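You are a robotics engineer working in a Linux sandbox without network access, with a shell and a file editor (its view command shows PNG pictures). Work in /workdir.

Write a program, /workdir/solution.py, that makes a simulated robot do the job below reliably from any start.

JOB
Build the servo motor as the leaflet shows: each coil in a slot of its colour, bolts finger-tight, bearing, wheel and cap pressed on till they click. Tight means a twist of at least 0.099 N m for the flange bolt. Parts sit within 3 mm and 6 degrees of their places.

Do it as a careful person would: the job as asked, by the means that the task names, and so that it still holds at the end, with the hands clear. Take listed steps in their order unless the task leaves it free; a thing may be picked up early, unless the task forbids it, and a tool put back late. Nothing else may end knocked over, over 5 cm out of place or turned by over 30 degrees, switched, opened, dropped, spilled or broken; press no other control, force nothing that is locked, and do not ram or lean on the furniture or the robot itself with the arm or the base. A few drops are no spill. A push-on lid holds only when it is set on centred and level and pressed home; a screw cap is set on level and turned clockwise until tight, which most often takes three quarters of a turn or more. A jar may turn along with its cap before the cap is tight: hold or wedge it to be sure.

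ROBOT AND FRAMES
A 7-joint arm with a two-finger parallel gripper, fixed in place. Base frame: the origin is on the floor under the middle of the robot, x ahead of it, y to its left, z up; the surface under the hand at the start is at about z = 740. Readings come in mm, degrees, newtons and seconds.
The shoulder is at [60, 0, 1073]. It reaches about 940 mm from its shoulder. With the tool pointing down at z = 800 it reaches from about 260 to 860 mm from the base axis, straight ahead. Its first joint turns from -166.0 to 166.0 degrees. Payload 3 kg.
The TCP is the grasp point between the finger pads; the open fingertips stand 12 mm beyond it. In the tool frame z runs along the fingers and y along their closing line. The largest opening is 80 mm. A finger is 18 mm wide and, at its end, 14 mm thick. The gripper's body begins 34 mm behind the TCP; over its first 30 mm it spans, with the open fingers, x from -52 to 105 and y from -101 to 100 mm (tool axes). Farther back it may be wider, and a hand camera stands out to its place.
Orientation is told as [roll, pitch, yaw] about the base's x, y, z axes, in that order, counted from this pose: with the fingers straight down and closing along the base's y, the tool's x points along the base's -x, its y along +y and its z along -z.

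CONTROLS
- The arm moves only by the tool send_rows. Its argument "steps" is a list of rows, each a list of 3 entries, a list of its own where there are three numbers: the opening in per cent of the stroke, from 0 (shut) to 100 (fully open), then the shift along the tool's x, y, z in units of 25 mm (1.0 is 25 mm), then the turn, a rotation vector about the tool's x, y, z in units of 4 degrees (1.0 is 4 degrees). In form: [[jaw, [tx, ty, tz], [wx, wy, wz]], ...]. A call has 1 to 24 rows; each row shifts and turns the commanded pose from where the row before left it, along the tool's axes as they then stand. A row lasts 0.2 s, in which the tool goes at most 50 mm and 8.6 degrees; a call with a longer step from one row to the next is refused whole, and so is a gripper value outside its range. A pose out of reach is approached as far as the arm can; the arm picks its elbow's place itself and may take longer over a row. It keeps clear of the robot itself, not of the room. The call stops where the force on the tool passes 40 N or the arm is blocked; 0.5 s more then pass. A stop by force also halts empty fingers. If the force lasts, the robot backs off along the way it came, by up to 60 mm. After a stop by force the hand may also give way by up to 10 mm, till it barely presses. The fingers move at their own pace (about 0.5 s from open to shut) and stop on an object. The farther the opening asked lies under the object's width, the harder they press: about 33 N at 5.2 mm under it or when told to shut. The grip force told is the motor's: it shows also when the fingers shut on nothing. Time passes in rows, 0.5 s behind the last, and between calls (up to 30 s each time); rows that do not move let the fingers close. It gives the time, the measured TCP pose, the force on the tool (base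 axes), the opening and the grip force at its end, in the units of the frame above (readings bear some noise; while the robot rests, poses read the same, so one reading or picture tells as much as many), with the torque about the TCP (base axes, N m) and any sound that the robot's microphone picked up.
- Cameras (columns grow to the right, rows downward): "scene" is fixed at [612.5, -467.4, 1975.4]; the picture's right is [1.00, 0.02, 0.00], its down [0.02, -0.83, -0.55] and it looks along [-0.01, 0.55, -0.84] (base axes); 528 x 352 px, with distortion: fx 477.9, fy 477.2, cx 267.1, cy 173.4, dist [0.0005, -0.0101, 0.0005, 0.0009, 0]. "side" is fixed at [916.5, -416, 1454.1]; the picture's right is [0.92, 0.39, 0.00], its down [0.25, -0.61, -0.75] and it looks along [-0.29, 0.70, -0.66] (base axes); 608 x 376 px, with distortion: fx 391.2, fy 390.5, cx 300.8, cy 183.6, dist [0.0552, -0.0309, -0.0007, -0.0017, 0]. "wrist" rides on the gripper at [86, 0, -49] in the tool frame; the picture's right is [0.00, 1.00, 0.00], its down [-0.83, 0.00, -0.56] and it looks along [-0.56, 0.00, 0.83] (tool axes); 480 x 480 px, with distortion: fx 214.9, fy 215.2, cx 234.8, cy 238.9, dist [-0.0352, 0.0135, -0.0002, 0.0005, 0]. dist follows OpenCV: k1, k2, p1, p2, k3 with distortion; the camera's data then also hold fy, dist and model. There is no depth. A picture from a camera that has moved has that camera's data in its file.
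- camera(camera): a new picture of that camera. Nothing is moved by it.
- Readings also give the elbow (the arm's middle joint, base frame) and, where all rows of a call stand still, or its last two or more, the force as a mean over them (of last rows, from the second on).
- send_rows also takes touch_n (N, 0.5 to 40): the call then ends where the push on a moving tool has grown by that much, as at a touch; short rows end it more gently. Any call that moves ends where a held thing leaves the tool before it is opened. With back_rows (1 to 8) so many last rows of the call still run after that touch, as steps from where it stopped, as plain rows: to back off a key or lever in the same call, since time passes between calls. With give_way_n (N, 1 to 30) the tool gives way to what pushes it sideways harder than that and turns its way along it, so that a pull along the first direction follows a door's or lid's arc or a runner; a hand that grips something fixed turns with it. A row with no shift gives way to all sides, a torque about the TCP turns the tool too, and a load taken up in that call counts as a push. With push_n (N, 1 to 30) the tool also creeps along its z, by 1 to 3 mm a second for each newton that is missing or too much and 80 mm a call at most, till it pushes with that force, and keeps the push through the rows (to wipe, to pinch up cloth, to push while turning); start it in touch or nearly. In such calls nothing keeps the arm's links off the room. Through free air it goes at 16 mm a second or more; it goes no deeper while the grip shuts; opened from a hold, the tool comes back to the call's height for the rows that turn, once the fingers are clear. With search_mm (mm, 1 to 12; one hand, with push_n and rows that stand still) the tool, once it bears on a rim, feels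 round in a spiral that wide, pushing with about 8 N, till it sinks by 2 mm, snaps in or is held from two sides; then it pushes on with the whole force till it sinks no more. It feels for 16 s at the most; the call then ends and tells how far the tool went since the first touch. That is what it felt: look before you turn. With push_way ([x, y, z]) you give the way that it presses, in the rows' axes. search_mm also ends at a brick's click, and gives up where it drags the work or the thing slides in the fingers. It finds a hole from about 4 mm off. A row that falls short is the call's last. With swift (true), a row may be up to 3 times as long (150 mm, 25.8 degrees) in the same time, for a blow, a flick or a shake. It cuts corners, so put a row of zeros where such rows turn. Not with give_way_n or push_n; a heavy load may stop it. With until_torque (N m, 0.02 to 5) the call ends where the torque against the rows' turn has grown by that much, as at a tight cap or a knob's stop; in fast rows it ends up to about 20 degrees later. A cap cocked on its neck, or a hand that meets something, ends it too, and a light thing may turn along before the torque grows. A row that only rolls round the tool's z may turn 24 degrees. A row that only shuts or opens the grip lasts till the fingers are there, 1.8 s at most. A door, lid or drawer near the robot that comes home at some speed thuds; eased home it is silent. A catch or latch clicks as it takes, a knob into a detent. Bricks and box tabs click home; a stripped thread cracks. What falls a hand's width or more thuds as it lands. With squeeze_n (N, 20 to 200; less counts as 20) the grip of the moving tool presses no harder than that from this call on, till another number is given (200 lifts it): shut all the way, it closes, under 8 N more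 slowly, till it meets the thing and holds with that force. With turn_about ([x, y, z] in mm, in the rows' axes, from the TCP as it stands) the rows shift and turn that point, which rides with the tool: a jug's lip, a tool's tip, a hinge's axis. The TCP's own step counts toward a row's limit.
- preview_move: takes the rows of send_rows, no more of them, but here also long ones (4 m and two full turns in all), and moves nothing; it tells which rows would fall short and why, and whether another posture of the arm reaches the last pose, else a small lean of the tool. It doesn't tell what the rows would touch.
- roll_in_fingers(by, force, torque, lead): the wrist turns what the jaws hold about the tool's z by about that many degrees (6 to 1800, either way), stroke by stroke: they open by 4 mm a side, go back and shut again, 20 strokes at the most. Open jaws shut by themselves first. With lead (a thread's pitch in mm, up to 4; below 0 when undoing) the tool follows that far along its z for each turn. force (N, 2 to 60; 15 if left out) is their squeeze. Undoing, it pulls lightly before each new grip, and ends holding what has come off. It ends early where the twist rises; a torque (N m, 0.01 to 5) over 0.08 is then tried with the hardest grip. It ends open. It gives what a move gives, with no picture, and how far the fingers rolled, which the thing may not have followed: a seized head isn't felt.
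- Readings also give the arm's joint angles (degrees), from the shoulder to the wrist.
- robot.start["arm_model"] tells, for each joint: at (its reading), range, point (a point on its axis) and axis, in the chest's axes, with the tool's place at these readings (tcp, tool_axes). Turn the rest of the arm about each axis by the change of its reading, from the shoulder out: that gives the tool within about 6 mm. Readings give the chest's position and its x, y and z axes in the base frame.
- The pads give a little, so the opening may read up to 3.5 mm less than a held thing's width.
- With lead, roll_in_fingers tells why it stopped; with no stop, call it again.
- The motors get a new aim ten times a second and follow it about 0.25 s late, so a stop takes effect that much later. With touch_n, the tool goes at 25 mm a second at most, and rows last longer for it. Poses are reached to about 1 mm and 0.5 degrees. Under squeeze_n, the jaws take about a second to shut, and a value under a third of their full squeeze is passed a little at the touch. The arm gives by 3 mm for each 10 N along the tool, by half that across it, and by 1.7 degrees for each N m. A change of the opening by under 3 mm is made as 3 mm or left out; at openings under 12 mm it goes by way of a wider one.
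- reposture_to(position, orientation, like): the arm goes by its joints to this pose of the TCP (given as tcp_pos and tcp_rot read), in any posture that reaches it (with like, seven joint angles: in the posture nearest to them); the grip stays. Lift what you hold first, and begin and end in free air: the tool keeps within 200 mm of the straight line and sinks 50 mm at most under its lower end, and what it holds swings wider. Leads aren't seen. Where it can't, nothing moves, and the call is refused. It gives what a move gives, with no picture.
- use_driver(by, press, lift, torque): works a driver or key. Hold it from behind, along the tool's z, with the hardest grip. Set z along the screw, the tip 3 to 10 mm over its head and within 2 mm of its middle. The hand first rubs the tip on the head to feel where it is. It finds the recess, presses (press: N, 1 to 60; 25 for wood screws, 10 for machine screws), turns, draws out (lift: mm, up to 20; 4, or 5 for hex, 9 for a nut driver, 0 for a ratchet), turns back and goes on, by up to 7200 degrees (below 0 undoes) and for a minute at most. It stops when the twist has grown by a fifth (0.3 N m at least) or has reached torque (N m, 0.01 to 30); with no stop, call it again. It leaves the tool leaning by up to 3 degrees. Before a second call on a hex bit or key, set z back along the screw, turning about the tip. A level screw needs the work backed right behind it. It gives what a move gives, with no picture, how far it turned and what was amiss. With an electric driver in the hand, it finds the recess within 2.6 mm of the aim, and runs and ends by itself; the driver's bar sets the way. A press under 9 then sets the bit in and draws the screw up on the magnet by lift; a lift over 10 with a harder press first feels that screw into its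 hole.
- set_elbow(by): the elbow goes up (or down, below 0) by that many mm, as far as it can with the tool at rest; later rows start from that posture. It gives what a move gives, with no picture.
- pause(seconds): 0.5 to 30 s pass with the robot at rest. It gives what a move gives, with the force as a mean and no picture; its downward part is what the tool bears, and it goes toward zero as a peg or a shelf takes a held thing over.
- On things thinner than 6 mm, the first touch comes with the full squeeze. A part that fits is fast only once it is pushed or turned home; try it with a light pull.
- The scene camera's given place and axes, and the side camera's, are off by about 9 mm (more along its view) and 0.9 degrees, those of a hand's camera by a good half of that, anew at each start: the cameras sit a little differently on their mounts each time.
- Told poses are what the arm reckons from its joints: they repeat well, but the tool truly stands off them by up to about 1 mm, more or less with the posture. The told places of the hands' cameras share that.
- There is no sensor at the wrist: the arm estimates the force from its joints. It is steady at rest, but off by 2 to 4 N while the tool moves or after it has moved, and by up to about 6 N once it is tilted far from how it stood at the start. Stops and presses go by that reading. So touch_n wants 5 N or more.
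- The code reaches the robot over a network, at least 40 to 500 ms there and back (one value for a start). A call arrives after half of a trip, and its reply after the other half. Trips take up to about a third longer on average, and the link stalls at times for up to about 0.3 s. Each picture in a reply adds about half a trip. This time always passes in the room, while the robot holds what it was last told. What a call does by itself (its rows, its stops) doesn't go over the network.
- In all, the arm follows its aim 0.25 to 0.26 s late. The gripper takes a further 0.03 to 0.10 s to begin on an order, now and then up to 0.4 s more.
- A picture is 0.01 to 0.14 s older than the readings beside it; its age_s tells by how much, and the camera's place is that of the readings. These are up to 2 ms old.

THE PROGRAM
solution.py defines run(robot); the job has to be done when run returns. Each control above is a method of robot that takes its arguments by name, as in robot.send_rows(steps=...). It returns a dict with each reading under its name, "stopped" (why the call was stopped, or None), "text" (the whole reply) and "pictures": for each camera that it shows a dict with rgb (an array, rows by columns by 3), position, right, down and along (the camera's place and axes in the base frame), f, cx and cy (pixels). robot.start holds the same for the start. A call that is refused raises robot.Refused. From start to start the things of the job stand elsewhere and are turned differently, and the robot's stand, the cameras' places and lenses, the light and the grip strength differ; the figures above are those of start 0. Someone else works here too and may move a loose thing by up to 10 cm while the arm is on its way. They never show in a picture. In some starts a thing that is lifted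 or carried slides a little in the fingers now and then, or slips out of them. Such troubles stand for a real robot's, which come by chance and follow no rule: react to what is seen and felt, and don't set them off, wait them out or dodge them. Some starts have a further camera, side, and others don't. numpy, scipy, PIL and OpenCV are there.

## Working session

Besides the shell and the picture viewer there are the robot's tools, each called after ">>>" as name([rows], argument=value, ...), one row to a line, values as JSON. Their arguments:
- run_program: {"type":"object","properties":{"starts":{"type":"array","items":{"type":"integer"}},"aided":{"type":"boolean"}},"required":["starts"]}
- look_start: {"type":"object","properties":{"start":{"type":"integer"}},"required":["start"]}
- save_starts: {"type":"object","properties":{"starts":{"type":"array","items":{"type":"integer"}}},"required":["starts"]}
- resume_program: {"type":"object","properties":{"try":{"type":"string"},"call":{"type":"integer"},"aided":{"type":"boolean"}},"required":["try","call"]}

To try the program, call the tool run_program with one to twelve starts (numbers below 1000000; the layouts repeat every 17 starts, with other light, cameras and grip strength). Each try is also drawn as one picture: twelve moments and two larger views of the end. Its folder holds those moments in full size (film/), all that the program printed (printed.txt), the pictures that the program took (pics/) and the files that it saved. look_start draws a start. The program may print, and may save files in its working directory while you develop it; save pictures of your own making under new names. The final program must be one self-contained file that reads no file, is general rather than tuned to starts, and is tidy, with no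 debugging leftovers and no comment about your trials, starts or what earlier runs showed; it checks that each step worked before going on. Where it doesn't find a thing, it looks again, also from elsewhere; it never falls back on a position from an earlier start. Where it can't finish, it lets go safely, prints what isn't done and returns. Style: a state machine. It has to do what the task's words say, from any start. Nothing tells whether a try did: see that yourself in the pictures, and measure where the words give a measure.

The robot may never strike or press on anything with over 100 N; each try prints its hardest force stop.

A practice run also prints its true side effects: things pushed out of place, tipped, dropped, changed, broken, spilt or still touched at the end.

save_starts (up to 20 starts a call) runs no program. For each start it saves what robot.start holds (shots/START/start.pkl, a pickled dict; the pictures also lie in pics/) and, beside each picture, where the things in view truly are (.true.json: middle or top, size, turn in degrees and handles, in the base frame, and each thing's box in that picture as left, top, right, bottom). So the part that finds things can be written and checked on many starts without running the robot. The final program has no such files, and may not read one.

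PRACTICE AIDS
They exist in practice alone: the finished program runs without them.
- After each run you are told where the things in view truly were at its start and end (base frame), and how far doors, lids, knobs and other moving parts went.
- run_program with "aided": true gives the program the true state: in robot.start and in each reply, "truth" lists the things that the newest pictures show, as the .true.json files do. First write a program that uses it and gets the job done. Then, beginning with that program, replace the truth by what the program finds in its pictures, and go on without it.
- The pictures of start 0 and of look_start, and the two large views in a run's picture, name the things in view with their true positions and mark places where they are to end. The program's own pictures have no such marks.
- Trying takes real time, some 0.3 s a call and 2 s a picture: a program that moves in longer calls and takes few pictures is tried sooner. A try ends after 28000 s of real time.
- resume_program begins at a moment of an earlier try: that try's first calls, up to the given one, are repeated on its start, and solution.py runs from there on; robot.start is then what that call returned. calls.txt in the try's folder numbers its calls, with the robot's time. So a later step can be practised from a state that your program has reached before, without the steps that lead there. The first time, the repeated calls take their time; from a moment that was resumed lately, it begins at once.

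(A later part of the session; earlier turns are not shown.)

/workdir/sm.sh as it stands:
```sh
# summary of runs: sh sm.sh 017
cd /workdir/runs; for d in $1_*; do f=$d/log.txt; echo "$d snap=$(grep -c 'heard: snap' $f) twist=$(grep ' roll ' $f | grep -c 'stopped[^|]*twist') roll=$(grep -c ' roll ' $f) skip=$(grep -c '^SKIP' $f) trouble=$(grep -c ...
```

>>> run_program(starts=[142,143,144,145,146,147,152,157])

```text
start 142: the program ran to its end; ended at 2191 s after 891 calls; force stops 0; side effects: none; picture: runs/022_start142/film.png
truly, at the start (base frame, mm): red coil middle [120.0, 571.0, 774.0], turned -105.0 degrees; yellow coil middle [190.0, 417.0, 765.0], turned -154.0 degrees; blue coil middle [113.0, 459.0, 771.0], turned -13.0 degrees; red coil middle [-97.0, 673.0, 771.0], turned -177.0 degrees; yellow coil middle [-11.0, 783.0, 771.0], turned -172.0 degrees; blue coil middle [236.0, 758.0, 771.0], turned 169.0 degrees; red coil middle [100.0, 838.0, 771.0], turned 1.0 degrees; yellow coil middle [185.0, 736.0, 751.0], turned 145.0 degrees; blue coil middle [294.0, 614.0, 771.0], turned 82.0 degrees; servo rotor middle [517.0, 179.0, 810.0], turned 170.0 degrees; busbar ring middle [413.0, 361.0, 747.0], turned 12.0 degrees; rear housing middle [687.0, 297.0, 766.0], turned -66.0 degrees; sealed bearing middle [417.0, 220.0, 745.0], turned -41.0 degrees; flange bolt middle [333.0, 270.0, 746.0], turned -119.0 degrees; flange bolt middle [3.0, 510.0, 746.0], turned -162.0 degrees; flange bolt middle [486.0, 497.0, 746.0], turned -121.0 degrees
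truly, at the end (base frame, mm): red coil middle [288.0, 438.0, 823.0], turned -147.0 degrees; yellow coil middle [292.0, 486.0, 823.0], turned 134.0 degrees; blue coil middle [334.0, 426.0, 823.0], turned -64.0 degrees; red coil middle [315.0, 497.0, 823.0], turned 94.0 degrees; yellow coil middle [308.0, 424.0, 823.0], turned -105.0 degrees; blue coil middle [281.0, 463.0, 823.0], turned 175.0 degrees; red coil middle [352.0, 444.0, 823.0], turned -24.0 degrees; yellow coil middle [355.0, 469.0, 823.0], turned 15.0 degrees; blue coil middle [340.0, 490.0, 823.0], turned 55.0 degrees; servo rotor middle [318.0, 460.0, 826.0], turned -147.0 degrees; busbar ring middle [319.0, 460.0, 855.0], turned 26.0 degrees; rear housing middle [318.0, 460.0, 858.0], turned -45.0 degrees; sealed bearing middle [318.0, 460.0, 871.0], turned -17.0 degrees; flange bolt middle [384.0, 460.0, 851.0], turned -75.0 degrees; flange bolt middle [318.0, 394.0, 851.0], turned -18.0 degrees; flange bolt middle [318.0, 526.0, 851.0], turned -50.0 degrees
The motor is built.

start 143: the program ran to its end; ended at 1602 s after 506 calls; force stops 0; side effects: none; picture: runs/022_start143/film.png
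truly, at the start (base frame, mm): red coil middle [171.0, 804.0, 771.0], turned -144.0 degrees; yellow coil middle [427.0, 603.0, 771.0], turned -164.0 degrees; blue coil middle [309.0, 455.0, 771.0], turned 73.0 degrees; red coil middle [366.0, 523.0, 771.0], turned -104.0 degrees; yellow coil middle [154.0, 477.0, 771.0], turned -71.0 degrees; blue coil middle [46.0, 667.0, 771.0], turned 113.0 degrees; red coil middle [245.0, 686.0, 774.0], turned -56.0 degrees; yellow coil middle [292.0, 578.0, 774.0], turned 15.0 degrees; blue coil middle [391.0, 685.0, 771.0], turned 108.0 degrees; servo rotor middle [426.0, 344.0, 810.0], turned -20.0 degrees; busbar ring middle [552.0, 239.0, 747.0], turned -92.0 degrees; rear housing middle [805.0, 221.0, 766.0], turned 174.0 degrees; sealed bearing middle [653.0, 96.0, 745.0], turned 137.0 degrees; flange bolt middle [235.0, 378.0, 746.0], turned -115.0 degrees; flange bolt middle [575.0, 386.0, 746.0], turned -3.0 degrees; flange bolt middle [687.0, 287.0, 746.0], turned -26.0 degrees
truly, at the end (base frame, mm): red coil middle [456.0, 497.0, 823.0], turned 94.0 degrees; yellow coil middle [450.0, 424.0, 823.0], turned -106.0 degrees; blue coil middle [481.0, 490.0, 823.0], turned 55.0 degrees; red coil middle [429.0, 438.0, 823.0], turned -146.0 degrees; yellow coil middle [433.0, 486.0, 823.0], turned 135.0 degrees; blue coil middle [476.0, 426.0, 823.0], turned -65.0 degrees; red coil middle [493.0, 444.0, 823.0], turned -27.0 degrees; yellow coil middle [496.0, 470.0, 823.0], turned 15.0 degrees; blue coil middle [422.0, 463.0, 823.0], turned 174.0 degrees; servo rotor middle [460.0, 460.0, 826.0], turned -5.0 degrees; busbar ring middle [459.0, 459.0, 855.0], turned -100.0 degrees; rear housing middle [460.0,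 460.0, 858.0], turned -135.0 degrees; sealed bearing middle [460.0, 460.0, 871.0], turned -173.0 degrees; flange bolt middle [460.0, 394.0, 851.0], turned -81.0 degrees; flange bolt middle [460.0, 526.0, 851.0], turned 102.0 degrees; flange bolt middle [394.0, 460.0, 851.0], turned 96.0 degrees
The motor is built.

start 144: the program ran to its end; ended at 2380 s after 759 calls; force stops 0; side effects: none; picture: runs/022_start144/film.png
truly, at the start (base frame, mm): red coil middle [224.0, 422.0, 774.0], turned -164.0 degrees; yellow coil middle [46.0, 532.0, 771.0], turned 105.0 degrees; blue coil middle [481.0, 482.0, 771.0], turned -24.0 degrees; red coil middle [401.0, 431.0, 771.0], turned 26.0 degrees; yellow coil middle [311.0, 346.0, 771.0], turned -131.0 degrees; blue coil middle [156.0, 448.0, 774.0], turned 116.0 degrees; red coil middle [284.0, 538.0, 774.0], turned -127.0 degrees; yellow coil middle [171.0, 545.0, 774.0], turned -121.0 degrees; blue coil middle [584.0, 344.0, 771.0], turned 2.0 degrees; servo rotor middle [664.0, 328.0, 810.0], turned -81.0 degrees; busbar ring middle [646.0, -36.0, 747.0], turned -42.0 degrees; rear housing middle [751.0, 128.0, 766.0], turned 76.0 degrees; sealed bearing middle [556.0, 67.0, 745.0], turned -165.0 degrees; flange bolt middle [181.0, 270.0, 746.0], turned -73.0 degrees; flange bolt middle [403.0, 210.0, 746.0], turned 12.0 degrees; flange bolt middle [461.0, 20.0, 746.0], turned -123.0 degrees
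truly, at the end (base frame, mm): red coil middle [429.0, 297.0, 823.0], turned -146.0 degrees; yellow coil middle [496.0, 328.0, 823.0], turned 15.0 degrees; blue coil middle [422.0, 322.0, 823.0], turned 174.0 degrees; red coil middle [493.0, 302.0, 823.0], turned -25.0 degrees; yellow coil middle [450.0, 282.0, 823.0], turned -105.0 degrees; blue coil middle [481.0, 349.0, 823.0], turned 55.0 degrees; red coil middle [457.0, 355.0, 823.0], turned 94.0 degrees; yellow coil middle [433.0, 345.0, 823.0], turned 134.0 degrees; blue coil middle [476.0, 284.0, 823.0], turned -65.0 degrees; servo rotor middle [459.0, 318.0, 826.0], turned -65.0 degrees; busbar ring middle [460.0, 319.0, 855.0], turned -55.0 degrees; rear housing middle [460.0, 318.0, 858.0], turned 135.0 degrees; sealed bearing middle [459.0, 318.0, 871.0], turned -116.0 degrees; flange bolt middle [460.0, 252.0, 851.0], turned -65.0 degrees; flange bolt middle [460.0, 384.0, 851.0], turned -73.0 degrees; flange bolt middle [526.0, 318.0, 851.0], turned -81.0 degrees
The motor is built.

start 145: the program ran to its end; ended at 1788 s after 551 calls; force stops 0; side effects: none; picture: runs/022_start145/film.png
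truly, at the start (base frame, mm): red coil middle [446.0, 605.0, 771.0], turned 70.0 degrees; yellow coil middle [67.0, 658.0, 771.0], turned -37.0 degrees; blue coil middle [76.0, 584.0, 771.0], turned 22.0 degrees; red coil middle [544.0, 559.0, 771.0], turned 77.0 degrees; yellow coil middle [332.0, 629.0, 774.0], turned 26.0 degrees; blue coil middle [261.0, 513.0, 774.0], turned -42.0 degrees; red coil middle [286.0, 792.0, 771.0], turned 83.0 degrees; yellow coil middle [252.0, 710.0, 774.0], turned -62.0 degrees; blue coil middle [117.0, 529.0, 771.0], turned -61.0 degrees; servo rotor middle [572.0, 109.0, 810.0], turned -142.0 degrees; busbar ring middle [505.0, 317.0, 747.0], turned 85.0 degrees; rear housing middle [749.0, 246.0, 766.0], turned -54.0 degrees; sealed bearing middle [669.0, 130.0, 745.0], turned 26.0 degrees; flange bolt middle [328.0, 298.0, 746.0], turned -170.0 degrees; flange bolt middle [513.0, 647.0, 746.0], turned 75.0 degrees; flange bolt middle [345.0, 408.0, 746.0], turned -73.0 degrees
truly, at the end (base frame, mm): red coil middle [456.0, 496.0, 823.0], turned 96.0 degrees; yellow coil middle [450.0, 423.0, 823.0], turned -105.0 degrees; blue coil middle [481.0, 491.0, 823.0], turned 55.0 degrees; red coil middle [493.0, 444.0, 823.0], turned -25.0 degrees; yellow coil middle [496.0, 470.0, 823.0], turned 15.0 degrees; blue coil middle [422.0, 463.0, 823.0], turned 175.0 degrees; red coil middle [429.0, 438.0, 823.0], turned -145.0 degrees; yellow coil middle [433.0, 486.0, 823.0], turned 135.0 degrees; blue coil middle [475.0, 425.0, 823.0], turned -65.0 degrees; servo rotor middle [459.0, 460.0, 826.0], turned -102.0 degrees; busbar ring middle [459.0, 460.0, 855.0], turned 61.0 degrees; rear housing middle [460.0, 460.0,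 858.0], turned -45.0 degrees; sealed bearing middle [459.0, 460.0, 871.0], turned 70.0 degrees; flange bolt middle [394.0, 460.0, 851.0], turned 117.0 degrees; flange bolt middle [526.0, 460.0, 851.0], turned -70.0 degrees; flange bolt middle [460.0, 394.0, 851.0], turned -63.0 degrees
The motor is built.

start 146: the program ran to its end; ended at 2036 s after 700 calls; force stops 0; side effects: none; picture: runs/022_start146/film.png
truly, at the start (base frame, mm): red coil middle [40.0, 513.0, 771.0], turned -98.0 degrees; yellow coil middle [328.0, 406.0, 771.0], turned -160.0 degrees; blue coil middle [138.0, 437.0, 771.0], turned 13.0 degrees; red coil middle [68.0, 653.0, 771.0], turned 178.0 degrees; yellow coil middle [413.0, 511.0, 771.0], turned -139.0 degrees; blue coil middle [235.0, 338.0, 771.0], turned -5.0 degrees; red coil middle [446.0, 613.0, 771.0], turned -13.0 degrees; yellow coil middle [235.0, 625.0, 774.0], turned -2.0 degrees; blue coil middle [262.0, 559.0, 774.0], turned -66.0 degrees; servo rotor middle [507.0, 568.0, 810.0], turned 55.0 degrees; busbar ring middle [564.0, 238.0, 747.0], turned 167.0 degrees; rear housing middle [800.0, 317.0, 766.0], turned -123.0 degrees; sealed bearing middle [424.0, 91.0, 745.0], turned 115.0 degrees; flange bolt middle [383.0, 195.0, 746.0], turned -115.0 degrees; flange bolt middle [356.0, 316.0, 746.0], turned -3.0 degrees; flange bolt middle [564.0, 440.0, 746.0], turned 76.0 degrees
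truly, at the end (base frame, mm): red coil middle [428.0, 368.0, 823.0], turned -145.0 degrees; yellow coil middle [433.0, 415.0, 823.0], turned 135.0 degrees; blue coil middle [481.0, 419.0, 823.0], turned 56.0 degrees; red coil middle [457.0, 426.0, 823.0], turned 95.0 degrees; yellow coil middle [450.0, 353.0, 823.0], turned -106.0 degrees; blue coil middle [476.0, 355.0, 823.0], turned -65.0 degrees; red coil middle [494.0, 373.0, 823.0], turned -25.0 degrees; yellow coil middle [496.0, 399.0, 823.0], turned 16.0 degrees; blue coil middle [422.0, 393.0, 823.0], turned 175.0 degrees; servo rotor middle [460.0, 389.0, 826.0], turned 41.0 degrees; busbar ring middle [459.0, 388.0, 855.0], turned -170.0 degrees; rear housing middle [460.0, 389.0, 858.0], turned -135.0 degrees; sealed bearing middle [460.0, 389.0, 871.0], turned 148.0 degrees; flange bolt middle [394.0, 389.0, 851.0], turned -126.0 degrees; flange bolt middle [526.0, 389.0, 851.0], turned -47.0 degrees; flange bolt middle [460.0, 455.0, 851.0], turned 87.0 degrees
The motor is built.

start 147: the program ran to its end; ended at 1552 s after 533 calls; force stops 0; side effects: none; picture: runs/022_start147/film.png
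truly, at the start (base frame, mm): red coil middle [409.0, 453.0, 771.0], turned 128.0 degrees; yellow coil middle [138.0, 541.0, 771.0], turned -96.0 degrees; blue coil middle [526.0, 556.0, 771.0], turned 125.0 degrees; red coil middle [468.0, 639.0, 771.0], turned 92.0 degrees; yellow coil middle [163.0, 478.0, 771.0], turned 20.0 degrees; blue coil middle [245.0, 403.0, 771.0], turned -70.0 degrees; red coil middle [201.0, 552.0, 774.0], turned 103.0 degrees; yellow coil middle [310.0, 734.0, 771.0], turned 70.0 degrees; blue coil middle [677.0, 489.0, 771.0], turned -26.0 degrees; servo rotor middle [676.0, 392.0, 810.0], turned 58.0 degrees; busbar ring middle [592.0, 243.0, 747.0], turned 153.0 degrees; rear housing middle [789.0, 230.0, 766.0], turned -53.0 degrees; sealed bearing middle [774.0, 85.0, 745.0], turned 100.0 degrees; flange bolt middle [370.0, 404.0, 746.0], turned -29.0 degrees; flange bolt middle [321.0, 354.0, 746.0], turned -155.0 degrees; flange bolt middle [383.0, 302.0, 748.0], turned -66.0 degrees
truly, at the end (base frame, mm): red coil middle [564.0, 373.0, 823.0], turned -24.0 degrees; yellow coil middle [504.0, 416.0, 823.0], turned 134.0 degrees; blue coil middle [552.0, 420.0, 823.0], turned 55.0 degrees; red coil middle [499.0, 368.0, 822.0], turned -145.0 degrees; yellow coil middle [521.0, 353.0, 823.0], turned -104.0 degrees; blue coil middle [546.0, 355.0, 823.0], turned -65.0 degrees; red coil middle [527.0, 426.0, 823.0], turned 97.0 degrees; yellow coil middle [566.0, 399.0, 823.0], turned 16.0 degrees; blue coil middle [493.0, 392.0, 823.0], turned 175.0 degrees; servo rotor middle [530.0, 389.0, 826.0], turned 57.0 degrees; busbar ring middle [529.0, 388.0, 855.0], turned -148.0 degrees; rear housing middle [530.0, 389.0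, 858.0], turned -45.0 degrees; sealed bearing middle [530.0, 389.0, 871.0], turned 135.0 degrees; flange bolt middle [464.0, 389.0, 851.0], turned 113.0 degrees; flange bolt middle [596.0, 389.0, 851.0], turned -47.0 degrees; flange bolt middle [530.0, 455.0, 851.0], turned 72.0 degrees
The motor is built.

start 152: the program ran to its end; ended at 1782 s after 676 calls; force stops 0; side effects: none; picture: runs/022_start152/film.png
truly, at the start (base frame, mm): red coil middle [431.0, 587.0, 771.0], turned -51.0 degrees; yellow coil middle [258.0, 503.0, 771.0], turned 99.0 degrees; blue coil middle [332.0, 558.0, 771.0], turned 141.0 degrees; red coil middle [137.0, 408.0, 771.0], turned -93.0 degrees; yellow coil middle [359.0, 662.0, 771.0], turned -92.0 degrees; blue coil middle [167.0, 804.0, 751.0], turned -173.0 degrees; red coil middle [180.0, 361.0, 751.0], turned -68.0 degrees; yellow coil middle [327.0, 347.0, 771.0], turned 19.0 degrees; blue coil middle [39.0, 715.0, 771.0], turned 0.0 degrees; servo rotor middle [599.0, 421.0, 810.0], turned -49.0 degrees; busbar ring middle [450.0, 334.0, 747.0], turned -108.0 degrees; rear housing middle [789.0, 277.0, 766.0], turned -157.0 degrees; sealed bearing middle [379.0, 236.0, 745.0], turned 14.0 degrees; flange bolt middle [302.0, 234.0, 746.0], turned -74.0 degrees; flange bolt middle [92.0, 463.0, 746.0], turned 93.0 degrees; flange bolt middle [508.0, 429.0, 746.0], turned -82.0 degrees
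truly, at the end (base frame, mm): red coil middle [385.0, 497.0, 823.0], turned 96.0 degrees; yellow coil middle [363.0, 486.0, 823.0], turned 135.0 degrees; blue coil middle [351.0, 463.0, 823.0], turned 175.0 degrees; red coil middle [423.0, 444.0, 823.0], turned -24.0 degrees; yellow coil middle [379.0, 423.0, 823.0], turned -105.0 degrees; blue coil middle [410.0, 490.0, 823.0], turned 55.0 degrees; red coil middle [358.0, 438.0, 823.0], turned -145.0 degrees; yellow coil middle [425.0, 469.0, 823.0], turned 15.0 degrees; blue coil middle [405.0, 426.0, 823.0], turned -65.0 degrees; servo rotor middle [389.0, 459.0, 826.0], turned -42.0 degrees; busbar ring middle [389.0, 460.0, 855.0], turned -93.0 degrees; rear housing middle [389.0, 460.0, 858.0], turned -135.0 degrees; sealed bearing middle [389.0, 459.0, 871.0], turned 38.0 degrees; flange bolt middle [455.0, 460.0, 851.0], turned -52.0 degrees; flange bolt middle [323.0, 460.0, 851.0], turned 148.0 degrees; flange bolt middle [389.0, 526.0, 851.0], turned 151.0 degrees
The motor is built.

start 157: the program ran to its end; ended at 1937 s after 709 calls; force stops 0; side effects: none; picture: runs/022_start157/film.png
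truly, at the start (base frame, mm): red coil middle [674.0, -38.0, 771.0], turned 131.0 degrees; yellow coil middle [770.0, -78.0, 771.0], turned -10.0 degrees; blue coil middle [465.0, 241.0, 771.0], turned 121.0 degrees; red coil middle [586.0, 179.0, 774.0], turned 88.0 degrees; yellow coil middle [635.0, 134.0, 774.0], turned 32.0 degrees; blue coil middle [819.0, -42.0, 771.0], turned -87.0 degrees; red coil middle [582.0, -41.0, 771.0], turned 21.0 degrees; yellow coil middle [789.0, 152.0, 771.0], turned 175.0 degrees; blue coil middle [610.0, 79.0, 774.0], turned 163.0 degrees; servo rotor middle [821.0, -438.0, 765.0], turned -140.0 degrees; busbar ring middle [709.0, -513.0, 747.0], turned -6.0 degrees; rear housing middle [548.0, -608.0, 766.0], turned -127.0 degrees; sealed bearing middle [461.0, -301.0, 745.0], turned 78.0 degrees; flange bolt middle [810.0, -144.0, 746.0], turned -53.0 degrees; flange bolt middle [762.0, -207.0, 746.0], turned -56.0 degrees; flange bolt middle [507.0, -98.0, 748.0], turned 125.0 degrees
truly, at the end (base frame, mm): yellow coil middle [650.0, -113.0, 823.0], turned 90.0 degrees; blue coil middle [626.0, -121.0, 823.0], turned 130.0 degrees; red coil middle [663.0, -185.0, 823.0], turned -70.0 degrees; yellow coil middle [683.0, -169.0, 823.0], turned -30.0 degrees; blue coil middle [687.0, -144.0, 823.0], turned 11.0 degrees; red coil middle [674.0, -122.0, 823.0], turned 50.0 degrees; yellow coil middle [617.0, -169.0, 823.0], turned -150.0 degrees; blue coil middle [637.0, -185.0, 823.0], turned -110.0 degrees; servo rotor middle [650.0, -150.0, 826.0], turned -49.0 degrees; busbar ring middle [649.0, -151.0, 855.0], turned 15.0 degrees; rear housing middle [650.0, -150.0, 858.0], turned -90.0 degrees; sealed bearing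 middle [650.0, -150.0, 871.0], turned 90.0 degrees; flange bolt middle [697.0, -104.0, 851.0], turned 57.0 degrees; flange bolt middle [603.0, -104.0, 851.0], turned 111.0 degrees; flange bolt middle [697.0, -197.0, 851.0], turned -117.0 degrees; flange bolt middle [603.0, -197.0, 851.0], turned -129.0 degrees
The motor is built.
```

```bash
cd /workdir; cp lib.py good_022.py; sh sm.sh 022; grep -c BUG runs/022*/log.txt; ls runs/022_start142 runs/022_start142/film
```

```text
022_start142 snap=3 twist=4 roll=9 skip=0 trouble=7 left=6 thud=1 search=7 rake=0 putback=0 push=0 states=350 END t 2191.0 mem 834 cpu 291.581387671
022_start143 snap=3 twist=4 roll=12 skip=0 trouble=0 left=0 thud=0 search=0 rake=0 putback=0 push=0 states=210 END t 1601.8 mem 687 cpu 178.294663776
022_start144 snap=3 twist=4 roll=11 skip=0 trouble=4 left=4 thud=1 search=8 rake=3 putback=0 push=0 states=289 END t 2379.3 mem 721 cpu 319.451926139
022_start145 snap=3 twist=4 roll=12 skip=0 trouble=0 left=0 thud=0 search=1 rake=0 putback=0 push=0 states=226 END t 1787.9 mem 684 cpu 207.468888743
022_start146 snap=3 twist=4 roll=12 skip=0 trouble=0 left=0 thud=0 search=5 rake=2 putback=0 push=0 states=267 END t 2036.1 mem 722 cpu 306.053278092
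022_start147 snap=3 twist=4 roll=12 skip=0 trouble=0 left=0 thud=0 search=0 rake=0 putback=1 push=0 states=220 END t 1551.8 mem 691 cpu 182.322863977
022_start152 snap=3 twist=4 roll=11 skip=0 trouble=0 left=0 thud=0 search=6 rake=2 putback=0 push=0 states=282 END t 1781.7 mem 724 cpu 250.104075005
022_start157 snap=3 twist=4 roll=12 skip=0 trouble=1 left=1 thud=1 search=4 rake=1 putback=0 push=0 states=264 END t 1936.7 mem 710 cpu 265.639723747
runs/022_start142/log.txt:0
runs/022_start143/log.txt:0
runs/022_start144/log.txt:0
runs/022_start145/log.txt:0
runs/022_start146/log.txt:0
runs/022_start147/log.txt:0
runs/022_start152/log.txt:0
runs/022_start157/log.txt:0
runs/022_start142:
calls.txt
film
film.png
log.pkl
log.txt
pics
printed.txt
solution.py

runs/022_start142/film:
00_0s.png
01_62s.png
02_149s.png
03_213s.png
04_335s.png
05_475s.png
06_732s.png
07_1010s.png
08_1251s.png
09_1464s.png
10_1923s.png
11_2191s.png
```

View /workdir/runs/022_start144/film.png

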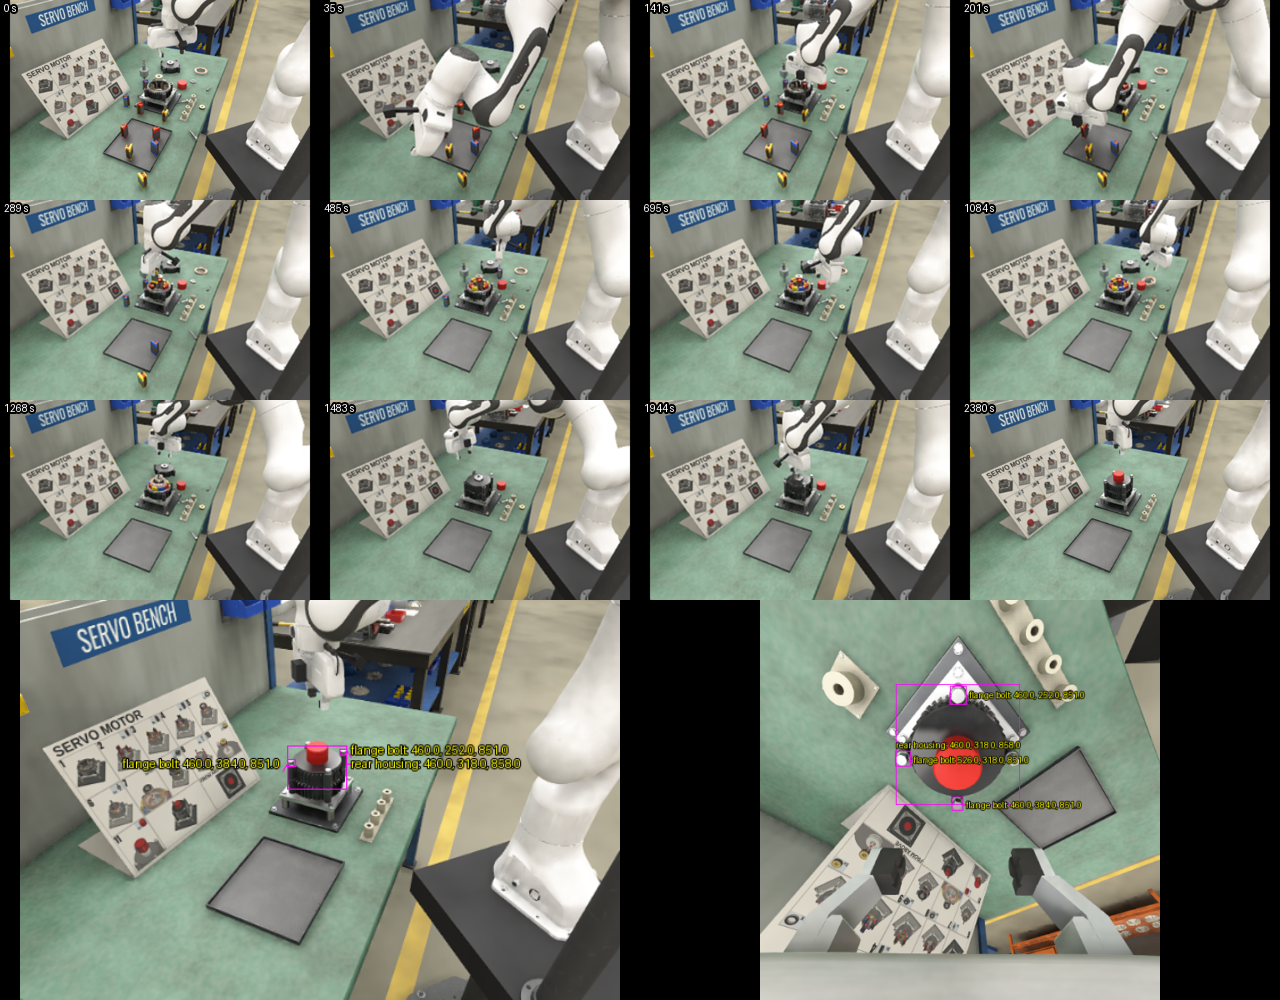

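```bash
cd /workdir && ls && cmp lib.py good_022.py && wc lib.py solution.py
```

```text
a.py
ba.py
ba2.py
build.sh
callno.py
cp.py
dev.py
e.py
e1.py
e2.py
e3.py
e4.py
e5.py
e6.py
e7.py
e8.py
ed.py
exp.py
fake.py
fx.py
fx2.py
good_022.py
grips.py
lg.sh
lib.py
log.txt
lv.sh
meas.py
mk.py
od.py
par.sh
pics
pl.py
pl2.py
q.py
rk.py
runs
sh.py
shots
slips.py
sm.sh
solution.py
src
st.py
st0.py
start0
states.pkl
t.py
t2.py
top.py
unused.py
v
why.py
xlib.py
  2203  14043 117600 lib.py
  2305  14465 124687 solution.py
  4508  28508 242287 total
```

```bash
cd /workdir && cat lv.sh && sh lv.sh 022_start144 480 1220 | head -120
```

```text
# lv.sh run from to : condensed log between state numbers
awk -v a=$2 -v b=$3 '/^[A-Z_]+ \[[0-9]+\]/{match($0,/\[[0-9]+\]/);k=substr($0,RSTART+1,RLENGTH-2)+0} k>=a&&k<=b' runs/$1/log.txt | sed 's/ real[0-9]* cpu[0-9]*//; s/  */ /g; s/\[ /[/g; s/ \]/]/g' | grep -v "${4:-^ #\|^CHOOSE\|^RELEASE\|^ACCEPT\|^INSERT\|^CARRY\|^APPROACH\|^GRASP\|^ goal}" | cut -c1-${5:-170}
```

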